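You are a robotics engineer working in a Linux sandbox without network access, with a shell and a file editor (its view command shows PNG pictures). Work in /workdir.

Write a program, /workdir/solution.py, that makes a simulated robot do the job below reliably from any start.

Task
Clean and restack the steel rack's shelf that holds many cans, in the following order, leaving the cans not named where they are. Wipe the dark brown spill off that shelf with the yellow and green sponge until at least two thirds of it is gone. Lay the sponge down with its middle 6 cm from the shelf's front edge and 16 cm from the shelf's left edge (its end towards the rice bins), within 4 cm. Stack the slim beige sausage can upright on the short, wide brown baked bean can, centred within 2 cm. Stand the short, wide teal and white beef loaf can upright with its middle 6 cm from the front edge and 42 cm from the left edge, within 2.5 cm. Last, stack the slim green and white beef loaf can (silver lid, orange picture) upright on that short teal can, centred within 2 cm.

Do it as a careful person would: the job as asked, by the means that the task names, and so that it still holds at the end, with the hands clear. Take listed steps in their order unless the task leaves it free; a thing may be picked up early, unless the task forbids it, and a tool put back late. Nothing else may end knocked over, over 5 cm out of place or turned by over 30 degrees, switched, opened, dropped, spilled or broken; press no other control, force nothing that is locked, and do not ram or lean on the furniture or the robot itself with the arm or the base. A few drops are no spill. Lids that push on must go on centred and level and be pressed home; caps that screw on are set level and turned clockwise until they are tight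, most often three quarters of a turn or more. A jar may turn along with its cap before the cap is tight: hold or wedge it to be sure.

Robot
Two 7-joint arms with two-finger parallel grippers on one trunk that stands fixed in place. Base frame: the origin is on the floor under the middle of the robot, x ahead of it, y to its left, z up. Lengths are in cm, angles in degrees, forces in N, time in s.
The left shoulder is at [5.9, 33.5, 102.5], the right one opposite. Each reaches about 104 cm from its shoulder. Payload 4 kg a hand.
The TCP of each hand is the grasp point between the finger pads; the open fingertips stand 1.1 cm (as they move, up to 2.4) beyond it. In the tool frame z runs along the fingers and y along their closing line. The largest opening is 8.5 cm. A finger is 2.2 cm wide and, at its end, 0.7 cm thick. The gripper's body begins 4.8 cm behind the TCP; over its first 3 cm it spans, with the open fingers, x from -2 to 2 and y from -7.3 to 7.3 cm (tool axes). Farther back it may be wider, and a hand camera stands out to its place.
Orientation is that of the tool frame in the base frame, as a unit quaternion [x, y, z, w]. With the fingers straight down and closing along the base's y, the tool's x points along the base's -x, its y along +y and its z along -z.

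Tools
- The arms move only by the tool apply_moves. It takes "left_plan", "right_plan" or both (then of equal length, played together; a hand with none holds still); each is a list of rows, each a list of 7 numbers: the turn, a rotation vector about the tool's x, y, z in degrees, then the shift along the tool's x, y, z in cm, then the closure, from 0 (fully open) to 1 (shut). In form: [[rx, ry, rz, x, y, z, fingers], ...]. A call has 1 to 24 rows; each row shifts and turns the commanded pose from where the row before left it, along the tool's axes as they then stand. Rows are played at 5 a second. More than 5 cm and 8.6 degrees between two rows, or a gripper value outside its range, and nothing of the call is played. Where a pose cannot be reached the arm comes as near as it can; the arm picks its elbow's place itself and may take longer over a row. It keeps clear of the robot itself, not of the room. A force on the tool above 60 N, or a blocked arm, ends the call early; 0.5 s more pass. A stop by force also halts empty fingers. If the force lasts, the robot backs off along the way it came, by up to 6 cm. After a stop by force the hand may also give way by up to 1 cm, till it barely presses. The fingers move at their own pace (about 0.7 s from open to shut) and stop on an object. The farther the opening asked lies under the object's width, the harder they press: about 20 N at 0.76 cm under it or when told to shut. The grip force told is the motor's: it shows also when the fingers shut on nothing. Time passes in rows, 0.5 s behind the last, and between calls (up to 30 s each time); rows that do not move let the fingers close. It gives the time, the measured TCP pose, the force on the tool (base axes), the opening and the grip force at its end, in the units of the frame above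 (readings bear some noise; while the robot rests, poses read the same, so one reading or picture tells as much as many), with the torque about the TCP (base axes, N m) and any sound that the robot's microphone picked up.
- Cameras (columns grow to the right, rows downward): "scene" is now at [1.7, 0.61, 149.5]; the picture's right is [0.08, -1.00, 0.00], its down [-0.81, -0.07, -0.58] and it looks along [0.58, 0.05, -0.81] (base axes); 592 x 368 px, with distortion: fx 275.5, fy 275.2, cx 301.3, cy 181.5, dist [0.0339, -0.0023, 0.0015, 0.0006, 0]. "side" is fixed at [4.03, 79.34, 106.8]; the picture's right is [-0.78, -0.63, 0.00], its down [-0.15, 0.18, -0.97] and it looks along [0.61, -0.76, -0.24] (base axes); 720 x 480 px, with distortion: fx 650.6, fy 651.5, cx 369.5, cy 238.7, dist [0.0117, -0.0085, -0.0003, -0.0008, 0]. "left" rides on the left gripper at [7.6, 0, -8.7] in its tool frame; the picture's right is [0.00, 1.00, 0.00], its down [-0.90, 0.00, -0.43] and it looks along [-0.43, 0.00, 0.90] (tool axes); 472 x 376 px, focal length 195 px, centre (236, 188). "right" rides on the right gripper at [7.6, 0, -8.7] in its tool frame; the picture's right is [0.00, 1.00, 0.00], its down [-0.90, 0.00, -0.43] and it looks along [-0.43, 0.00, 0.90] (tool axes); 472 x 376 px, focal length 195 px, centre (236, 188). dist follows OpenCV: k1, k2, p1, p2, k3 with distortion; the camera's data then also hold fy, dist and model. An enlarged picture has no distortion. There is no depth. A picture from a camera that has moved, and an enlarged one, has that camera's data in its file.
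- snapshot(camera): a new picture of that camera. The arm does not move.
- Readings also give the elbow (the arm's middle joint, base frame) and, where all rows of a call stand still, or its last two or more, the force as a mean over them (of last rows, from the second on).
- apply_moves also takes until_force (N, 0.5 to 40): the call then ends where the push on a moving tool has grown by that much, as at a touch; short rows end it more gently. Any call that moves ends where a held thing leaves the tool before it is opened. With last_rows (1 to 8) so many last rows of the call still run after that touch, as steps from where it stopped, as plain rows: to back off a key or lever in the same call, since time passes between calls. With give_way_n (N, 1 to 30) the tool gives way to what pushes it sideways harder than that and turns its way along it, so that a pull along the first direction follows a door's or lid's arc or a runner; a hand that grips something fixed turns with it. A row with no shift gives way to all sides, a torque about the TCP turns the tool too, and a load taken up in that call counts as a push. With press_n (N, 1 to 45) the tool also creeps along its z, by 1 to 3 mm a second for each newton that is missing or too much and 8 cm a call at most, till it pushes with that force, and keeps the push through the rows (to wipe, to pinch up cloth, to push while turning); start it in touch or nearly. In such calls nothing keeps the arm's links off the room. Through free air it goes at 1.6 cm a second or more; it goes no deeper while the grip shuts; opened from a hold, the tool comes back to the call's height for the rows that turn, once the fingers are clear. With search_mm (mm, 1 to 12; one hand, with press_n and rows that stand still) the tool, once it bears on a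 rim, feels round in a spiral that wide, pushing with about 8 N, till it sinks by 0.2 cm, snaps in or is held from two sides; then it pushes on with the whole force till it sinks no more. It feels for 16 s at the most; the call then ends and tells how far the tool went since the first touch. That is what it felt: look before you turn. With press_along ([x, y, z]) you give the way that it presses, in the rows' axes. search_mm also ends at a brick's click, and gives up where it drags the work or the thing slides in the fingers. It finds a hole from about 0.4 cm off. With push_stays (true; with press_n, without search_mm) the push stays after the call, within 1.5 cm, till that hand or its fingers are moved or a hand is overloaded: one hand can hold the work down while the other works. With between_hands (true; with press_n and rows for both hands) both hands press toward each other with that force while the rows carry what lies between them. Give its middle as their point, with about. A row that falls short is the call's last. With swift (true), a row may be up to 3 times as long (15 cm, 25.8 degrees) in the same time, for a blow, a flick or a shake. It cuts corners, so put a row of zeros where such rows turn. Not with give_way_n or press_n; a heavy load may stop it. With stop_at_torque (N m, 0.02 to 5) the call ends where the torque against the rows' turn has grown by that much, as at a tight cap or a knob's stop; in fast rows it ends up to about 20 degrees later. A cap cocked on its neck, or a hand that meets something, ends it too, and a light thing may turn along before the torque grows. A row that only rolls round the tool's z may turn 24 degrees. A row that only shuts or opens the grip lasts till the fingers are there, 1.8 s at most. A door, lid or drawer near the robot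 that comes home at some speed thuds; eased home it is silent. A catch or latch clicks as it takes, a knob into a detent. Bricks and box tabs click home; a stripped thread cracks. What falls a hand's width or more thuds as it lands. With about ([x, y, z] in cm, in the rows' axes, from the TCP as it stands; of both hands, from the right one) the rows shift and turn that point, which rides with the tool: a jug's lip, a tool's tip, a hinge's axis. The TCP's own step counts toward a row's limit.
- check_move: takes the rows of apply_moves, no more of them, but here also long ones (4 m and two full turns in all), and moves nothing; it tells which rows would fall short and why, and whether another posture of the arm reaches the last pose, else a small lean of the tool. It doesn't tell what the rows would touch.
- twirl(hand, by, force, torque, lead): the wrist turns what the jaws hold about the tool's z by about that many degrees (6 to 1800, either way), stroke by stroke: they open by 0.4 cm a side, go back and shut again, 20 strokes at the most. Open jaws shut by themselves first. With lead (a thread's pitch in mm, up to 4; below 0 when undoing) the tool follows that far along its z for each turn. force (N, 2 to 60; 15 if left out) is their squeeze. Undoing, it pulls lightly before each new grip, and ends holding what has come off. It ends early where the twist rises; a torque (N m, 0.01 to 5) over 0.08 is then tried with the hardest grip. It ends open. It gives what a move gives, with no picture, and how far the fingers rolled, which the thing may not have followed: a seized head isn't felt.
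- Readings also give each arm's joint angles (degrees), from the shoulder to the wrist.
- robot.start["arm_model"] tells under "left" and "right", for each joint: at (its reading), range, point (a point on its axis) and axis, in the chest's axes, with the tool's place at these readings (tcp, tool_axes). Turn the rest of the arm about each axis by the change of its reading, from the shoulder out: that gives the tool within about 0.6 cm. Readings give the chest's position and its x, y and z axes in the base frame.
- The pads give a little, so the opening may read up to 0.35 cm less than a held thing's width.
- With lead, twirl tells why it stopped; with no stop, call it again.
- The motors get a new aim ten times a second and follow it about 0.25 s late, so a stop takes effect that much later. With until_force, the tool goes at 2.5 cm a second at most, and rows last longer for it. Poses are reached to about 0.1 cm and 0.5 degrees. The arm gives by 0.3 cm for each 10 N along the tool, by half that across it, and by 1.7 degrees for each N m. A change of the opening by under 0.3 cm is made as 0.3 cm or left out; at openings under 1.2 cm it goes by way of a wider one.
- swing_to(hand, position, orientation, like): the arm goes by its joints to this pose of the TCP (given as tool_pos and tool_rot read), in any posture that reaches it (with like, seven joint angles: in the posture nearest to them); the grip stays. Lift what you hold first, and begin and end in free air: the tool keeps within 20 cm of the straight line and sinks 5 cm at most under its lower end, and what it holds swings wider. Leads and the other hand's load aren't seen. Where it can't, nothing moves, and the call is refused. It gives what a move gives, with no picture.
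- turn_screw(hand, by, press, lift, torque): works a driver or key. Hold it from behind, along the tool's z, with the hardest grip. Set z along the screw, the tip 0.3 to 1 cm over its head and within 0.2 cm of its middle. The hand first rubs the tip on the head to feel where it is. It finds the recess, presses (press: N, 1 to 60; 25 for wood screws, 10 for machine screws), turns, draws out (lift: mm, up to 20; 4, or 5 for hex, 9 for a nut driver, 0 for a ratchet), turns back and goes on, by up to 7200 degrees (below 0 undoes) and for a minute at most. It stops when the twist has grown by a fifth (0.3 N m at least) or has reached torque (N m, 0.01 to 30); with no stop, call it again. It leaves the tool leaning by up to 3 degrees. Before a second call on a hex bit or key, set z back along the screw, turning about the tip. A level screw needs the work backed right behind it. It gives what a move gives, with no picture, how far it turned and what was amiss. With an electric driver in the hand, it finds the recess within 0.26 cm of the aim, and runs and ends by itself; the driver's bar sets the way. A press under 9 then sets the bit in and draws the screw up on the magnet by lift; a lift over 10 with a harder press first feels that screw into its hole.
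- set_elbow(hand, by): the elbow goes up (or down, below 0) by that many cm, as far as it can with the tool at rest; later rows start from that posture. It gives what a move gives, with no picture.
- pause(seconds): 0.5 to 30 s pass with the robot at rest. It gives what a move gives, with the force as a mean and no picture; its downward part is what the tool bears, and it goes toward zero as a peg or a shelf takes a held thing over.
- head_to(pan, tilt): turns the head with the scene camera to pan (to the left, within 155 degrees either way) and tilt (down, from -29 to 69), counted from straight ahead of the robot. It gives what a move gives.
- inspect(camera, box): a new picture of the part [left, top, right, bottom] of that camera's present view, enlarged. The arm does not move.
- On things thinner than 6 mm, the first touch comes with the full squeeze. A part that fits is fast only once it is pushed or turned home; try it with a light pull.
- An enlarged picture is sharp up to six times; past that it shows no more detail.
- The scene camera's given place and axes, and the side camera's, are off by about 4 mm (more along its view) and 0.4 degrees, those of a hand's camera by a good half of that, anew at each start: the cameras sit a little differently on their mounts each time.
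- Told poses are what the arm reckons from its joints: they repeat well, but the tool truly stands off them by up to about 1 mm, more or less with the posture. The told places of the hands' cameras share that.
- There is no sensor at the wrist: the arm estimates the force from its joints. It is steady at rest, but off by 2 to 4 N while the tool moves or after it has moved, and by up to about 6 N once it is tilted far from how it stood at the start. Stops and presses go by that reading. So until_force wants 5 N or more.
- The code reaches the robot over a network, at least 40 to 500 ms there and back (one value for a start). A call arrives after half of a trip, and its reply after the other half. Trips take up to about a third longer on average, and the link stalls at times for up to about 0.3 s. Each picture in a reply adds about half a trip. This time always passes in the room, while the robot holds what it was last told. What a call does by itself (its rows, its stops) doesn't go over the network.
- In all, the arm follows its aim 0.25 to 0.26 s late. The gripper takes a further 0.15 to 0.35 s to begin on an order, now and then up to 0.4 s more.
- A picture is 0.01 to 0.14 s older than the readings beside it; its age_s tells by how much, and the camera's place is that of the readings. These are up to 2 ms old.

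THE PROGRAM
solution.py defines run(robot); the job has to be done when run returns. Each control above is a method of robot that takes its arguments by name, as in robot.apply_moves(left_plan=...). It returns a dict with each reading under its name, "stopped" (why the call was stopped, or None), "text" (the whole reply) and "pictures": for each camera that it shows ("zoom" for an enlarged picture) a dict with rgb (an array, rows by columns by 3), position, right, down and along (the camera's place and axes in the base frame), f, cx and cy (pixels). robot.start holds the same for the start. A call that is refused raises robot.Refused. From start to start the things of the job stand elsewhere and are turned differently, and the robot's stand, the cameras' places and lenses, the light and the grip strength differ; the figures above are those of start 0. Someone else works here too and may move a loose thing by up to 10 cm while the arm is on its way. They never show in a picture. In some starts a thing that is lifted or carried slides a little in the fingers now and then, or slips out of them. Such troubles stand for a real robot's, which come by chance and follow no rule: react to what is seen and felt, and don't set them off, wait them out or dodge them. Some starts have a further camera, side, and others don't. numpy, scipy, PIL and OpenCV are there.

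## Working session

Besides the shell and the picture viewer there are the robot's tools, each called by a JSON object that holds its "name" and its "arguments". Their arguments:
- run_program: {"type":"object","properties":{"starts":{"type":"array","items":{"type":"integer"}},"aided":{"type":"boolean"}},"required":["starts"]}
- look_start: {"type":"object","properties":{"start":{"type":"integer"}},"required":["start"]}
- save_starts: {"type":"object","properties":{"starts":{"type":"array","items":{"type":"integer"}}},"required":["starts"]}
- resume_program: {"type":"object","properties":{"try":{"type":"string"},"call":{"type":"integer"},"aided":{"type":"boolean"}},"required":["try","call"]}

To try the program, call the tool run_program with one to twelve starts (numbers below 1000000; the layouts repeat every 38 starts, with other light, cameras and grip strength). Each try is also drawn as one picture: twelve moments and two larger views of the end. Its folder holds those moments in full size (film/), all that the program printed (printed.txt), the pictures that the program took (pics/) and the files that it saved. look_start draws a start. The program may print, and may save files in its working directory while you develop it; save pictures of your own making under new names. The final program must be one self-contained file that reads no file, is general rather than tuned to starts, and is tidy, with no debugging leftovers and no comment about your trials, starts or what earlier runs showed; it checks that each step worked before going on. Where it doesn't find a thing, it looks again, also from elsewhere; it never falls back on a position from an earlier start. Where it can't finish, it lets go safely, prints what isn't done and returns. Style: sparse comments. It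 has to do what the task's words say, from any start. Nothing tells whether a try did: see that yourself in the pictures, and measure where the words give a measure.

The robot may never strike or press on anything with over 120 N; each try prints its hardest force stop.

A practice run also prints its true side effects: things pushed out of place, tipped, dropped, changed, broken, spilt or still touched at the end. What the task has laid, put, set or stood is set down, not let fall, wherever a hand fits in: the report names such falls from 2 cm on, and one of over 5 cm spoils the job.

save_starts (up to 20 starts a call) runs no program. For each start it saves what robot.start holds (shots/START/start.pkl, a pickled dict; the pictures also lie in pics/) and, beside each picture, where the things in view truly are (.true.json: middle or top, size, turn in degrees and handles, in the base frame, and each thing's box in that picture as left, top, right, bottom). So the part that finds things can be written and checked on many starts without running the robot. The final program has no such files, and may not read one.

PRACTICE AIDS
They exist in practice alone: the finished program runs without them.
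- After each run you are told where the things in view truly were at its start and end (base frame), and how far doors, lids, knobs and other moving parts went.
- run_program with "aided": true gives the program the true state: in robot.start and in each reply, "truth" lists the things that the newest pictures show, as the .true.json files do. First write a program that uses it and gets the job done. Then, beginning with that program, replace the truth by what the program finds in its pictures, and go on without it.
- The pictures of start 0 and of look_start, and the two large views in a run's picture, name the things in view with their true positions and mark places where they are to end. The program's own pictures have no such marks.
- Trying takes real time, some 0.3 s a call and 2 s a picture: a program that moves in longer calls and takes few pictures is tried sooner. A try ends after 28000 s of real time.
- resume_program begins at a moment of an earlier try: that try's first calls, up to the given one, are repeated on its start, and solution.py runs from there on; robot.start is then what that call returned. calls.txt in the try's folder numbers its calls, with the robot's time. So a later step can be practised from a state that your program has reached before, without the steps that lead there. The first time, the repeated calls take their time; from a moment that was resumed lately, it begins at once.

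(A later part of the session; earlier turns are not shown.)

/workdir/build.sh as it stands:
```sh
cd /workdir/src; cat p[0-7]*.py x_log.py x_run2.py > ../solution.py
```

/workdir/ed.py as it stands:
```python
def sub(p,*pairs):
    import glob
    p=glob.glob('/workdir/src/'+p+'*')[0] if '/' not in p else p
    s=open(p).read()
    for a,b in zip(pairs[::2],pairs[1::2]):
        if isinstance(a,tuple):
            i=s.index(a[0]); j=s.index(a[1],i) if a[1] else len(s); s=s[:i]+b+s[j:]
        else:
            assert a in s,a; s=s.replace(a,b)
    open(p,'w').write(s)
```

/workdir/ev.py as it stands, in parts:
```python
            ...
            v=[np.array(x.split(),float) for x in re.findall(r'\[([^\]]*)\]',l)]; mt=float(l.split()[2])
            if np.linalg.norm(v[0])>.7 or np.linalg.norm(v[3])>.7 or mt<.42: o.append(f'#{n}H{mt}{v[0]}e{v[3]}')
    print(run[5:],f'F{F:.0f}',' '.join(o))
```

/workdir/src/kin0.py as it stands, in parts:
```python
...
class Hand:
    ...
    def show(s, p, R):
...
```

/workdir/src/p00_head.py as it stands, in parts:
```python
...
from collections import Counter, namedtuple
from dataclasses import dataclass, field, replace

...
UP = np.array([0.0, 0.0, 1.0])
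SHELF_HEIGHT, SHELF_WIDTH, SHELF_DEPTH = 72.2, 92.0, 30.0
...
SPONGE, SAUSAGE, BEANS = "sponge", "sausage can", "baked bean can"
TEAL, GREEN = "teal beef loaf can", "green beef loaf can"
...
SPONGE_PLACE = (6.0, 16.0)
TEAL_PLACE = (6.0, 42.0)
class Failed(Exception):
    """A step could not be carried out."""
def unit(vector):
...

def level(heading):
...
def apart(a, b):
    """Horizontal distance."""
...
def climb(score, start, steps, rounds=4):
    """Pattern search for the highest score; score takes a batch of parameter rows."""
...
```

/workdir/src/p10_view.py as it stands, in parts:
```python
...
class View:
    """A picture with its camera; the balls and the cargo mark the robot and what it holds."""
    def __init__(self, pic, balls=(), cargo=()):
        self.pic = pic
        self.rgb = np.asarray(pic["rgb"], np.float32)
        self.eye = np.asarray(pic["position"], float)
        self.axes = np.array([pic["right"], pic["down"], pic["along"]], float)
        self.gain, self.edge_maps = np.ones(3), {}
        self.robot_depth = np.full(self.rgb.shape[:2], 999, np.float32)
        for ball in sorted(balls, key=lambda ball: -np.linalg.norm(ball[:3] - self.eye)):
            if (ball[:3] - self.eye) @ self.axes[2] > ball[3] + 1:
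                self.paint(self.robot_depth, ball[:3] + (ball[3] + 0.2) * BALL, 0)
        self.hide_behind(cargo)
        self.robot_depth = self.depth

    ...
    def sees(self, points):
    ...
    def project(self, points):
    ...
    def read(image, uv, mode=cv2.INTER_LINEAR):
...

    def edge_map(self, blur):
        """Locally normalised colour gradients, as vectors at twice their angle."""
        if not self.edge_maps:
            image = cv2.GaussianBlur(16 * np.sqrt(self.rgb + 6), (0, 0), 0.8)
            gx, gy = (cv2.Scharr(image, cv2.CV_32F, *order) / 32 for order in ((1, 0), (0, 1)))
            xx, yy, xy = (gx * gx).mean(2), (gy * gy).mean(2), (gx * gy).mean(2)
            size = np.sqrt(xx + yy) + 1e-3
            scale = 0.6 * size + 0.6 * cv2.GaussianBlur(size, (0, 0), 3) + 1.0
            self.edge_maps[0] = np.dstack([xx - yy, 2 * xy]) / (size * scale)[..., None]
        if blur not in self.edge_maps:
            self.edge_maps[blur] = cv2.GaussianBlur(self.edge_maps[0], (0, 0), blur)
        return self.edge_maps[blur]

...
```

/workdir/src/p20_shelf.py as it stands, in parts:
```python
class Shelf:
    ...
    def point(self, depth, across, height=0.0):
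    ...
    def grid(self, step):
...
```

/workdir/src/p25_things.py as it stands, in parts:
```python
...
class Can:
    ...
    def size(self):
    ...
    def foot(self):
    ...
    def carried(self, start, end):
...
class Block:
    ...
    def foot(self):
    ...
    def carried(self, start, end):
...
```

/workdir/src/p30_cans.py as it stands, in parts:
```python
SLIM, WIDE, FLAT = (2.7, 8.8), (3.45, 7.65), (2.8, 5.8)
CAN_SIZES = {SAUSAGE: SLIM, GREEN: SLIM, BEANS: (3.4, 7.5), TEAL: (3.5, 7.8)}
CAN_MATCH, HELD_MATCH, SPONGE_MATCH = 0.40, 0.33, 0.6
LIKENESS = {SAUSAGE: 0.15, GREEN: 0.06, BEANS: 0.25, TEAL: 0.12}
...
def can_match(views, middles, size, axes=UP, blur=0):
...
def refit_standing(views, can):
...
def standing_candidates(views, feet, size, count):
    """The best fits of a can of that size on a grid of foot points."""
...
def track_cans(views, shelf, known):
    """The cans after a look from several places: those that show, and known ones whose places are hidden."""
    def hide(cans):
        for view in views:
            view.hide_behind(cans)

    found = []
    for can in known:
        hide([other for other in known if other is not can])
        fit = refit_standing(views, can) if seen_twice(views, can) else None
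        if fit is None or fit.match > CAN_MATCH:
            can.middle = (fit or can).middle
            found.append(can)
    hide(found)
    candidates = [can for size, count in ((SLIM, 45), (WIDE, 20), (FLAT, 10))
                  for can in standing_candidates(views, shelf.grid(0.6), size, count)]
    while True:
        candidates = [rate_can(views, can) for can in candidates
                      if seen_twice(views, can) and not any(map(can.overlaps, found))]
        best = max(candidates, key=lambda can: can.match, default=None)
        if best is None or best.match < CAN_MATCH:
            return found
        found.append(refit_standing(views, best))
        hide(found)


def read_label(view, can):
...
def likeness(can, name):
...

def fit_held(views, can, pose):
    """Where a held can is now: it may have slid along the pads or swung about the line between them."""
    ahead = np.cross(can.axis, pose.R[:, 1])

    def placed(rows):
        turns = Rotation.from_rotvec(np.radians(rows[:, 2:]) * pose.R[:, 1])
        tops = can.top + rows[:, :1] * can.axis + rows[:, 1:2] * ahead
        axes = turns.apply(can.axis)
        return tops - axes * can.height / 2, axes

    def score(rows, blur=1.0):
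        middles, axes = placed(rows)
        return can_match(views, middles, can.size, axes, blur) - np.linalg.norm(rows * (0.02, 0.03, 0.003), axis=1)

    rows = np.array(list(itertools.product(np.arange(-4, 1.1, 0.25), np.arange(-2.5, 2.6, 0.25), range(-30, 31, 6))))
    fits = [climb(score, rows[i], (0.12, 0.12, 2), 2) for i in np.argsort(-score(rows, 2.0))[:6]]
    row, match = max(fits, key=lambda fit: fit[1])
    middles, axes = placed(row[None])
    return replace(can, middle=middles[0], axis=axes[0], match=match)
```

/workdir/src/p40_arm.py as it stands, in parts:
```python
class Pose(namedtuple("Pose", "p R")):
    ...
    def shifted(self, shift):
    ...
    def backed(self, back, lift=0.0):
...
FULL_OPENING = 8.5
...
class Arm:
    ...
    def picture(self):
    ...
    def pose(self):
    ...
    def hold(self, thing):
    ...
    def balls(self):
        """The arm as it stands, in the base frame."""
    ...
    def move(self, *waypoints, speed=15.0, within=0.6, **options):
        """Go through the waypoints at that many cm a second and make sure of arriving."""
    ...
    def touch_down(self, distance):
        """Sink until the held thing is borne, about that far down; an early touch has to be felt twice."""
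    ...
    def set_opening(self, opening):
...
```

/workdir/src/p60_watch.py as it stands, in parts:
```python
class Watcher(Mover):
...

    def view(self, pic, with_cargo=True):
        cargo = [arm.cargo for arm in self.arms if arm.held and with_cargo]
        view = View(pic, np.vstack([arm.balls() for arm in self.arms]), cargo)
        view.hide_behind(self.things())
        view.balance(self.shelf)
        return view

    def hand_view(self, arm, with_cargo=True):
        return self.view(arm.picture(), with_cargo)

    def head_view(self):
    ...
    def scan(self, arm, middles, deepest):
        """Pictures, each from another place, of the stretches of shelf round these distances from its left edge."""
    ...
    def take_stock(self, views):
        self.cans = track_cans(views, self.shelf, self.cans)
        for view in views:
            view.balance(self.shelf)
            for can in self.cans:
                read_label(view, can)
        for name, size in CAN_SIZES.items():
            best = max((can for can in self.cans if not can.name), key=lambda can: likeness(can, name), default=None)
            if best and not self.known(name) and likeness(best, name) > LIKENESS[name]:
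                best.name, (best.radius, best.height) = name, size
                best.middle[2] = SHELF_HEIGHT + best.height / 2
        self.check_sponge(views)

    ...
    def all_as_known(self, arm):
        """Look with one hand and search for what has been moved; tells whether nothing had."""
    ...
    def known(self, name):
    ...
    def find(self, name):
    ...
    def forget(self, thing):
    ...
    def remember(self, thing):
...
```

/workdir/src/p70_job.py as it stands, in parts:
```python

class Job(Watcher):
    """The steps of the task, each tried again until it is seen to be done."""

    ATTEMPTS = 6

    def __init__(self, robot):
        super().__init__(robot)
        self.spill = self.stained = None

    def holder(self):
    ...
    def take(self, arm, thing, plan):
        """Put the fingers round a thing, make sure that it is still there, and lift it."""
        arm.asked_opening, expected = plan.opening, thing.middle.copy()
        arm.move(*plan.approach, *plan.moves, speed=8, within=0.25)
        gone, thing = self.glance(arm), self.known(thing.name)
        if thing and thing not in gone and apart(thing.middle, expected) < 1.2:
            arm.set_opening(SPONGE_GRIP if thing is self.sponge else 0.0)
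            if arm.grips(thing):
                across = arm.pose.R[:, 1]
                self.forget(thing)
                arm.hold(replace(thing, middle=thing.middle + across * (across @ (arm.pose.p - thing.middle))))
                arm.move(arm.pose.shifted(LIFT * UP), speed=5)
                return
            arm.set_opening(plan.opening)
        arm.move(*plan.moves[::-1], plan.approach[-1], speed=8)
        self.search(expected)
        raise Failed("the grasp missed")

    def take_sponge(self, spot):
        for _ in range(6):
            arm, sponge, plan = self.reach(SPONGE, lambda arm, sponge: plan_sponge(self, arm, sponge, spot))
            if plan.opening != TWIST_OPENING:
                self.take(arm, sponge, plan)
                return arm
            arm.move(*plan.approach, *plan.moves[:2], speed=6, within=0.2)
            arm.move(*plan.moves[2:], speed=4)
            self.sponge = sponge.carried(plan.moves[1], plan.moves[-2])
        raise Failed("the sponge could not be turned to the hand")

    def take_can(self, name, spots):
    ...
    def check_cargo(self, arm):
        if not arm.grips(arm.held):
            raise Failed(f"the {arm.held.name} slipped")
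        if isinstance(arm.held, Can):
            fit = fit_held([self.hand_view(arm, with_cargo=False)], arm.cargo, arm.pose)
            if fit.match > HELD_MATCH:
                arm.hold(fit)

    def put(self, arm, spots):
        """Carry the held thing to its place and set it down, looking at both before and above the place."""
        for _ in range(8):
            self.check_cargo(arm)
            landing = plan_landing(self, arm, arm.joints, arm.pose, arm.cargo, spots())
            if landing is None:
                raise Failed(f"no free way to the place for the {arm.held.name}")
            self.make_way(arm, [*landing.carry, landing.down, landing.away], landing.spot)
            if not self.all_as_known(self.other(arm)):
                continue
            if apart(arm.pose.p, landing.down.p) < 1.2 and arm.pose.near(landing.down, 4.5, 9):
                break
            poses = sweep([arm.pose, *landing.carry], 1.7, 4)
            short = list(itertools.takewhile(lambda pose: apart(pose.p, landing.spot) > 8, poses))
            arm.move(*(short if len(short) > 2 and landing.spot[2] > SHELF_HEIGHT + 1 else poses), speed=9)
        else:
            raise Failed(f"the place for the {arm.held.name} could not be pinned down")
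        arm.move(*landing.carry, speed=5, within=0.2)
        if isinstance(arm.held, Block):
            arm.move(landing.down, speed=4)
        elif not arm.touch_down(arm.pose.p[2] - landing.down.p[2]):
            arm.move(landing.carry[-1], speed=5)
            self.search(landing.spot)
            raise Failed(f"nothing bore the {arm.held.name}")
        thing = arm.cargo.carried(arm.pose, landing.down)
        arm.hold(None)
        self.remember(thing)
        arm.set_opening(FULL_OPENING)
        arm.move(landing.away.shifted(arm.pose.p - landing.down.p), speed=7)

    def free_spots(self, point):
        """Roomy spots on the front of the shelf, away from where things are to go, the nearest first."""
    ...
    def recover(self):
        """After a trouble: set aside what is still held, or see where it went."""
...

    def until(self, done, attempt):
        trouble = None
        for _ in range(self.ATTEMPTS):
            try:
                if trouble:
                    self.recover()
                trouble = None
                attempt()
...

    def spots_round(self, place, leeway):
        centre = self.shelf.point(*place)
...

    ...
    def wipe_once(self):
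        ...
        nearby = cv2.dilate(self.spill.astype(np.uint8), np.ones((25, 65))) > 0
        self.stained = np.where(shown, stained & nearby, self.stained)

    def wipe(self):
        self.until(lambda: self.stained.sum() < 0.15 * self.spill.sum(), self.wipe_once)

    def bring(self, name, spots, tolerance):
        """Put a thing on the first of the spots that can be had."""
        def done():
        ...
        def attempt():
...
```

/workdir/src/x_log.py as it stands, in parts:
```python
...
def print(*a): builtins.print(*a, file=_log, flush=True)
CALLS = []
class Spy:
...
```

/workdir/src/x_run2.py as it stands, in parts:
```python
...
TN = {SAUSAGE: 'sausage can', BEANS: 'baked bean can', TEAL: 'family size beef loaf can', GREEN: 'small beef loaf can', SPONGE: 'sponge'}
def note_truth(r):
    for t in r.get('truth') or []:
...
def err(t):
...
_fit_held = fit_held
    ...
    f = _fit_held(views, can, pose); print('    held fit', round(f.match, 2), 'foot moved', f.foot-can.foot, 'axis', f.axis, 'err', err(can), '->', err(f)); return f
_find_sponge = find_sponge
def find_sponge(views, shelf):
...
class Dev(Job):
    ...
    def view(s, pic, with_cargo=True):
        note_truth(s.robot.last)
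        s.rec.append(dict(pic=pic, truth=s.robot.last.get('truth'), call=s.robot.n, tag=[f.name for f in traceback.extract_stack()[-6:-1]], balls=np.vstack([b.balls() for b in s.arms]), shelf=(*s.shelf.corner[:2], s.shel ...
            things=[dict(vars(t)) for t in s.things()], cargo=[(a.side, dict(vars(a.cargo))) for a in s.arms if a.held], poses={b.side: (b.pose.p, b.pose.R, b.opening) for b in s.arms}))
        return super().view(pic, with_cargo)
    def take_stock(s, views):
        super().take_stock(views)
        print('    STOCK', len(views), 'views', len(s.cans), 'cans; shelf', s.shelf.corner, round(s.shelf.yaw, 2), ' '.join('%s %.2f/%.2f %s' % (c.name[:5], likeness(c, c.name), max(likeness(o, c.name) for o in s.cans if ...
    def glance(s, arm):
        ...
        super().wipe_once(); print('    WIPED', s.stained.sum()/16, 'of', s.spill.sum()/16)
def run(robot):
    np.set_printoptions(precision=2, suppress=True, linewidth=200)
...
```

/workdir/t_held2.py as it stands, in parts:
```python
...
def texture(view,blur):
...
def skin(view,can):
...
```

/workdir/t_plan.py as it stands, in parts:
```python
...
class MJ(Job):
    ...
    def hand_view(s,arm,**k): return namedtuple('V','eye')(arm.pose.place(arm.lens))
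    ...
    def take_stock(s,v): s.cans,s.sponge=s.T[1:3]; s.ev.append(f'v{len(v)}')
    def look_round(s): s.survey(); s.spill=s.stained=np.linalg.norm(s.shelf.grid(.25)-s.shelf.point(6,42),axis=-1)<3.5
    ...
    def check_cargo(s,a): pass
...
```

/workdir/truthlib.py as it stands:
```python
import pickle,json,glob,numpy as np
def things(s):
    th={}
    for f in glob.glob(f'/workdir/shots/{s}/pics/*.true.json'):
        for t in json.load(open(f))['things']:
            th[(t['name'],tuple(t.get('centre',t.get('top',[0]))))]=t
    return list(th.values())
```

```bash
cd /workdir && python - <<'E'
from ed import sub
sub('p10','''        self.gain, self.edge_maps = np.ones(3), {}
''','''        self.gain, self.edge_maps, self.texture_maps = np.ones(3), {}, {}
''','''    def edge_map(self, blur):''','''    def texture(self, points, blur):
        """Fine detail of the brightness, with the local contrast taken out."""
        if blur not in self.texture_maps:
            image = 16 * np.sqrt(self.rgb.mean(2) + 6)
            detail = cv2.GaussianBlur(image, (0, 0), blur) - cv2.GaussianBlur(image, (0, 0), 3 * blur)
            self.texture_maps[blur] = detail / (cv2.GaussianBlur(np.abs(detail), (0, 0), 4 * blur) + 1.5)
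        return self.read(self.texture_maps[blur], self.project(points))

    def edge_map(self, blur):''')
sub('p30',('def fit_held',None),'''def skin(view, can):
    """Points spread over the lid and the near side of a can, as far as they show."""
    side = unit(np.cross(can.axis, view.eye - can.middle))
    count = np.arange(700)[:, None]

    def ring(angles):
        return can.radius * (np.cos(np.radians(angles)) * np.cross(side, can.axis) + np.sin(np.radians(angles)) * side)

    share, scatter = count / len(count), count * 0.618 % 1
    points = np.vstack([can.top - 0.1 * can.axis + ring(360 * scatter) * np.sqrt(share),
                        can.top - share * can.height * can.axis + 0.96 * ring(120 * scatter - 60)])
    return points[view.sees(points)]


Grasp = namedtuple("Grasp", "can pose view")


def fit_held(grasp, pose, view):
    """Where a held can is now: since the grasp it may have slid along the pads or swung between them."""
    can, across = grasp.can.carried(grasp.pose, pose), pose.R[:, 1]
    ways = np.array([can.axis, np.cross(can.axis, across), across])
    marks = skin(grasp.view, grasp.can)
    offsets = (marks - grasp.can.top) @ grasp.pose.R @ pose.R.T

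    def placed(rows):
        return can.top + rows[:, :3] @ ways, Rotation.from_rotvec(np.radians(rows[:, 3:]) * across).as_matrix()

    def score(rows, blur=1.0, every=1):
        tops, turns = placed(rows)
        points, axes = tops[:, None] + offsets[::every] @ turns.transpose(0, 2, 1), turns @ can.axis
        shown = view.sees(points)
        then, now = grasp.view.texture(marks[::every], blur) * shown, view.texture(points, blur) * shown
        return ((then * now).sum(1) / np.sqrt((then * then).sum(1) * (now * now).sum(1) + 100)
                + can_match([view], tops - axes * can.height / 2, can.size, axes, blur)
                - np.linalg.norm(rows * (0.01, 0.03, 0, 0.004), axis=1))

    steps = 0.12, 0.12, 0.1, 3
    row, match = climb(score, np.zeros(4), steps, 3)
    if match < 2 * HELD_MATCH:
        rows = np.array(list(itertools.product(np.arange(-5, 1.1, 0.25), np.arange(-2, 2.1, 0.25), [0],
                                               range(-24, 25, 8))))
        fits = [climb(score, rows[i], steps, 3) for i in np.argsort(-score(rows, 2.0, 3))[:4]]
        row, match = max(fits + [(row, match)], key=lambda fit: fit[1])
    tops, turns = placed(row[None])
    axis = turns[0] @ can.axis
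    return replace(can, middle=tops[0] - axis * can.height / 2, axis=axis, match=match)
''','0.40, 0.33, 0.6','0.42, 0.65, 0.6',
'''        found.append(refit_standing(views, best))
        hide(found)
''','''        found.append(refit_standing(views, best))
        hide(found)
        candidates += stacked(found[-1:])
''','''    found = []
    for can in known:''','''    def stacked(bases):
        nudges = np.dstack(np.meshgrid(np.arange(-3, 3.1, 0.6), np.arange(-3, 3.1, 0.6), 0))
        return [can for base in bases if base.radius > 3
                for can in standing_candidates(views, base.top + nudges, SLIM, 1)]

    found = []
    for can in known:''','''    candidates = [can for size, count in ((SLIM, 45), (WIDE, 20), (FLAT, 10))
                  for can in standing_candidates(views, shelf.grid(0.6), size, count)]
''','''    candidates = stacked(found) + [can for size, count in ((SLIM, 45), (WIDE, 20), (FLAT, 10))
                                   for can in standing_candidates(views, shelf.grid(0.6), size, count)]
''')
sub('p60','''    def view(self, pic, with_cargo=True):
        cargo = [arm.cargo for arm in self.arms if arm.held and with_cargo]
''','''    def view(self, pic):
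        cargo = [arm.cargo for arm in self.arms if arm.held]
''','''    def hand_view(self, arm, with_cargo=True):
        return self.view(arm.picture(), with_cargo)
''','''    def hand_view(self, arm):
        return self.view(arm.picture())

    def cargo_view(self, arm):
        return View(arm.picture(), arm.balls())
''','''                best.name, (best.radius, best.height) = name, size
                best.middle[2] = SHELF_HEIGHT + best.height / 2
''','''                best.middle = best.foot + UP * size[1] / 2
                best.name, (best.radius, best.height) = name, size
''')
sub('p70','''                across = arm.pose.R[:, 1]
                self.forget(thing)
                arm.hold(replace(thing, middle=thing.middle + across * (across @ (arm.pose.p - thing.middle))))
                arm.move''','''                self.note_grasp(arm, thing)
                arm.move''','''    def take_sponge(self, spot):''','''    def note_grasp(self, arm, thing):
        """The closing fingers centre a thing, and take the soft sponge a little ahead with them."""
        self.forget(thing)
        across = arm.pose.R[:, 1]
        thing.middle = thing.middle + across * (across @ (arm.pose.p - thing.middle))
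        if isinstance(thing, Block):
            thing.middle += 0.9 * level(arm.pose.heading)
        else:
            self.grasp = Grasp(thing, arm.pose, self.cargo_view(arm))
            thing.middle = refit_standing([self.grasp.view], thing).middle
        arm.hold(thing)

    def take_sponge(self, spot):''','fit_held([self.hand_view(arm, with_cargo=False)], arm.cargo, arm.pose)','fit_held(self.grasp, arm.pose, self.cargo_view(arm))',
'self.spill = self.stained = None','self.spill = self.stained = self.grasp = None',
('    def until(self','    def spots_round'),'''    def achieve(self, goal):
        trouble = None
        for _ in range(self.ATTEMPTS):
            try:
                if trouble:
                    self.recover()
                trouble = None
                if not goal.done():
                    goal.attempt()
                if goal.done():
                    return
            except (Failed, self.robot.Refused) as failure:
                trouble = failure
        raise Failed(trouble or "it did not come out right")

''',('    def wipe(self):',None),'''    def bring(self, name, spots):
        """Put a thing on the first of the spots that can be had; what stands on it is set aside first."""
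        arm = self.holder()
        if arm is None:
            thing = self.find(name)
            for can in self.cans:
                if can.name and apart(can.foot, thing.foot) < 4 and can.foot[2] > thing.middle[2]:
                    self.bring(can.name, lambda: self.free_spots(thing.foot))
            arm = self.take_sponge(spots()[0]) if name == SPONGE else self.take_can(name, spots)
        self.put(arm, spots)
        self.all_as_known(arm)

    def stands_at(self, name, spot, tolerance):
        return self.known(name) is not None and np.linalg.norm(self.known(name).foot - spot) < tolerance

    def goals(self):
        def put_at(name, place, leeway, tolerance):
            return Goal(f"put the {name} in its place",
                        lambda: self.shelf and self.stands_at(name, self.shelf.point(*place), tolerance),
                        lambda: self.bring(name, lambda: self.spots_round(place, leeway)))

        def stack(name, base):
            return Goal(f"stack the {name} on the {base}",
                        lambda: self.known(base) and self.stands_at(name, self.known(base).top, 1.4),
                        lambda: self.bring(name, lambda: [self.find(base).top]))

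        return [Goal("wipe the spill", self.wiped, self.wipe_once), put_at(SPONGE, SPONGE_PLACE, 2.2, 3.0),
                stack(SAUSAGE, BEANS), put_at(TEAL, TEAL_PLACE, 1.2, 1.8), stack(GREEN, TEAL)]

    def undone(self):
        return [goal for goal in self.goals() if not goal.done()]

    def last_look(self):
        """Draw both hands out of the shelf and look it over from there."""
        self.take_stock(self.scan(self.right, (58, 70), -5) + self.scan(self.left, (34, 22), -5))

    def work(self):
        self.look_round()
        for _ in range(3):
            for goal in self.goals():
                self.achieve(goal)
            self.last_look()
            if not self.undone():
                return
        raise Failed("things did not stay as they were put")

    def let_go(self):
        """Set down what is held, on a free spot or else right where it is, and draw the hands out."""
        troubles = Failed, self.robot.Refused
        with suppress(*troubles):
            self.recover()
        for arm in self.arms:
            with suppress(*troubles):
                if arm.held:
                    arm.touch_down(arm.cargo.foot[2] - SHELF_HEIGHT)
                    self.release(arm, arm.cargo, arm.pose.backed(6))
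            with suppress(*troubles):
                if self.cans:
                    self.scan(arm, [SHELF_WIDTH / 2 - 24 * arm.sign], -5)


def run(robot):
    job = Job(robot)
    try:
        job.work()
    except (Failed, robot.Refused) as trouble:
        job.let_go()
        print(f"Stopped: {trouble}. Not done: {'; '.join(goal.words for goal in job.undone()) or 'the last check'}.")
''','''        thing = arm.cargo.carried(arm.pose, landing.down)
        arm.hold(None)
        self.remember(thing)
        arm.set_opening(FULL_OPENING)
        arm.move(landing.away.shifted(arm.pose.p - landing.down.p), speed=7)
''','''        self.release(arm, arm.cargo.carried(arm.pose, landing.down), landing.away.shifted(arm.pose.p - landing.down.p))

    def release(self, arm, thing, away):
        arm.hold(None)
        self.remember(thing)
        arm.set_opening(FULL_OPENING)
        arm.move(away, speed=7)
''','''class Job(Watcher):''','''Goal = namedtuple("Goal", "words done attempt")


class Job(Watcher):''')
sub('p00','from dataclasses','from contextlib import suppress\nfrom dataclasses')
sub('x_run2',('def fit_held','_find_sponge ='),'''def fit_held(grasp, pose, view):
    can = grasp.can.carried(grasp.pose, pose); f = _fit_held(grasp, pose, view); print('    held fit', round(f.match, 2), 'foot moved', f.foot-can.foot, 'axis', f.axis, 'err', err(can), '->', err(f)); return f
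''',('    def view(s','        note_truth'),'''    def cargo_view(s, arm):
        v = super().cargo_view(arm); s.record(v.pic); return v
    def view(s, pic):
        s.record(pic); return super().view(pic)
    def achieve(s, goal):
        if not goal.done(): print('STEP', ''.join(w[0] for w in goal.words.split()[:3:2]))
        super().achieve(goal)
    def last_look(s):
        print('STEP LL'); super().last_look(); print('    UNDONE', [g.words for g in s.undone()])
    def record(s, pic):
''','        return super().view(pic, with_cargo)\n','','max(likeness(o, c.name) for o in s.cans if o is not c and abs(o.height-c.height) < .5)','max(likeness(o, c.name) for o in s.cans if o is not c)',
'traceback.extract_stack()[-6:-1]','traceback.extract_stack()[-7:-2]',
('def run(robot):',None),'''_run = run
def run(robot):
    global Job
    np.set_printoptions(precision=2, suppress=True, linewidth=200)
    Job = Dev
    try: _run(Spy(robot))
    except Exception as e: print(traceback.format_exc()); builtins.print('EXC', repr(e))
    finally:
        pickle.dump(Dev.rec, open('rec.pkl', 'wb'))
        pickle.dump(CALLS, open('calls.pkl', 'wb'))
        for l in open('log.txt'):
            if l.startswith('Stopped'): builtins.print(l)
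''')
E
cat t_plan.py; cat src/x_survey.py; sed -i 's/mt<.42/mt<1.0/; s/np.linalg.norm(v\[3\])>.7/np.linalg.norm(v[3])>.5/' ev.py; df -h /workdir | tail -1; du -sh runs
```

```text
import sys,time,glob,traceback
from mock import *
for f in sorted(glob.glob('src/p[0-7]*.py'))+['src/x_survey.py']: exec(compile(open(f).read(),f,'exec'))
np.set_printoptions(precision=0,suppress=True,linewidth=200)
NM={'sau':SAUSAGE,'bak':BEANS,'fam':TEAL,'sma':GREEN}
def all_things(s,sh,rng):
    cans,sp=true_things(things(s)); cans=[replace(c,name=NM[c.name[:3]]) for c in cans if c.name[:3] in NM]
    for n,d,l in ((SAUSAGE,11.2,69.8),(TEAL,14.5,76.7),(GREEN,16,30),(BEANS,16,57)):
        if n not in [c.name for c in cans]: cans.append(Can(sh.point(d,l,CAN_SIZES[n][1]/2),*CAN_SIZES[n],name=n))
    for d,l in ((17.3,41.4),(23.4,35),(22.9,19.1),(24.1,46),(16.7,6.5),(23.6,73.2),(23.3,10.9)): cans.append(Can(sh.point(d,l,4.4),2.7,8.8))
    cans.append(Can(sh.point(24.2,86.7,2.9),2.8,5.8)); note=''
    if rng:
        t=(cans[:4]+[sp])[rng.integers(5)]; p=t.middle.copy()
        for _ in range(200):
            t.middle=p+rng.uniform(4,10)*level(rng.uniform(0,360)); L=sh.local(t.outline())
            if L[:,0].min()>0.3 and L[:,0].max()<29 and L[:,1].min()>3.5 and L[:,1].max()<88.5 and min(o.distance(t.outline()).min() for o in cans+[sp] if o is not t)>1.5 and t.distance(sh.point(6,42,2))>4.5: break
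        else: t.middle=p
        note=f'{t.name[:5]}{sh.local(t.middle)[:2]}'
    return cans,sp,note
class MJ(Job):
    def locate_shelf(s): s.shelf=s.T[0]
    def hand_view(s,arm,**k): return namedtuple('V','eye')(arm.pose.place(arm.lens))
    def head_view(s): return None
    def take_stock(s,v): s.cans,s.sponge=s.T[1:3]; s.ev.append(f'v{len(v)}')
    def look_round(s): s.survey(); s.spill=s.stained=np.linalg.norm(s.shelf.grid(.25)-s.shelf.point(6,42),axis=-1)<3.5
    def glance(s,a): return []
    def check_cargo(s,a): pass
    def park(s,a): s.ev.append('P'+a.side[0]); super().park(a)
    def reach(s,n,mp):
        r=super().reach(n,mp); p=r[2]; g=p.moves[-1]
        s.ev.append(f'{n[:2]}{r[0].side[0].upper()}{g.heading:.0f}/{g.pitch:.0f}'+(f'<{p.moves[1].heading:.0f},{apart(p.moves[1].p,p.moves[2].p):.0f}' if p.opening<4 else '' if p.opening>8 else 'n')); return r
refine_shelf=lambda v,s:s
stains=lambda v,sh,t:(np.zeros(sh.grid(.25).shape[:2],bool),True)
Arm.grips=lambda s,t:True
def td(s,d): s.move(s.pose.shifted(-d*UP)); return True
Arm.touch_down=td
if __name__=='__main__':
  for s in map(int,sys.argv[1:]):
    R=Mock(s%38,globals()); top=[t for t in things(s%38) if t['name']=='rack can shelf'][0]['top']; m=MJ(R); sh=Shelf(top[0]-15,top[1]+46)
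    m.T=(sh,*all_things(s%38,sh,np.random.default_rng(s) if s>37 else None)); m.ev=[]; t=time.time(); m.ATTEMPTS=1
    try:
        for n,f in m.steps(): f()
        res='ok'
    except Failed as e: res='FAIL '+str(e)
    print(s,int(sh.corner[0]+.1),m.T[3],res,' '.join(m.ev),'%.0fs %.0fs'%(time.time()-t,R.state['time']),flush=True)
import pickle, time
def brief(a): print(a.side, 't', round(a.reply['time'],1), a.pose.p.round(1), round(a.pose.heading), round(a.pose.pitch), 'q', a.joints.round(), 'F', a.reading('wrist_force'), a.opening, a.reading('grip_force'))
def true_things(truth):
    cans=[Can(np.array(t['centre']),t['size'][0]/2,t['size'][2],name=t['name']) for t in truth if t['name'].endswith(' can') and 72<t['centre'][2]<100]
    sp=None
    for t in truth:
        if t['name']=='sponge':
            c = np.array(t['corners'])[:, :2]; e = c[1]-c[0]; e2 = c[2]-c[1]
            if np.hypot(*e2) > np.hypot(*e): e = e2
            sp=Block(np.array(t['centre']),(np.degrees(np.arctan2(e[1], e[0]))+90) % 180-90)
    return cans,sp
def survey(m, snap):
    for a in m.arms: m.draw_back(a)
    for a, spans in ((m.right, ((40,70),(64,93))), (m.left, ((24,54),(-1,30)))):
        if a is m.left: m.park(m.right)
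        m.unfold(a)
        for span in spans:
            tg=np.array([m.shelf.point(d,l,z) for l in span for d,z in((0,0),(26,9))])
            assert m.face(a,tg,deepest=-5); brief(a); snap(a)
/dev/vda        252G  2.4G   79G   3% /
841M	runs
```

```bash
cd /workdir && python - <<'E'
from ed import sub
sub('p30',('    steps = 0.12','    tops, turns = placed(row[None])'),'''    rows = np.array(list(itertools.product(np.arange(-5, 1.1, 0.25), np.arange(-2, 2.1, 0.25), [0], range(-24, 25, 8))))
    fits = [climb(score, rows[i], (0.12, 0.12, 0.1, 3), 3) for i in np.argsort(-score(rows, 2.0, 3))[:4]]
    row, match = max(fits, key=lambda fit: fit[1])
''')
sub('p70','''    def bring(self, name, spots):''','''    def wiped(self):
        return self.wipes > 0 and self.stained.sum() < (0.15 if self.wipes < 3 else 0.28) * self.spill.sum()

    def bring(self, name, spots):''','''        self.stained = np.where(shown, stained & nearby, self.stained)
''','''        self.stained = np.where(shown, stained & nearby, self.stained)
        self.wipes += 1
''','''self.spill = self.stained = self.grasp = None
''','''self.spill = self.stained = self.grasp = None
        self.wipes = 0
''')
sub('./t_plan.py','''        for n,f in m.steps(): f()
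''','''        m.work()
''','''    def check_cargo(s,a): pass
''','''    def check_cargo(s,a): pass
    def cargo_view(s,a): return None
''','''refine_shelf=lambda v,s:s
''','''refine_shelf=lambda v,s:s
refit_standing=lambda v,c:c
''','''s.cans,s.sponge=s.T[1:3]; s.ev''','''s.cans,s.sponge=(s.cans,s.sponge) if s.cans else s.T[1:3]; s.ev''')
E
grep -n Refused mock.py; sh build.sh; python t_plan.py 0 5 31
```

```text
5:    class Refused(Exception): pass
0 60  ok Pr v6 spL55/42<0,0 spL10/45 Pl saR-24/13 teR0/20 grL-12/13 v4 23s 174s
5 70  ok Pr v6 spL-35/45 saR-24/13 teR0/20 grL-12/13 v4 13s 145s
31 50  ok Pr v6 spL-28/35<42,0 spL0/45 saR-18/13 teR0/20 grL-12/13 v3 27s 173s
```

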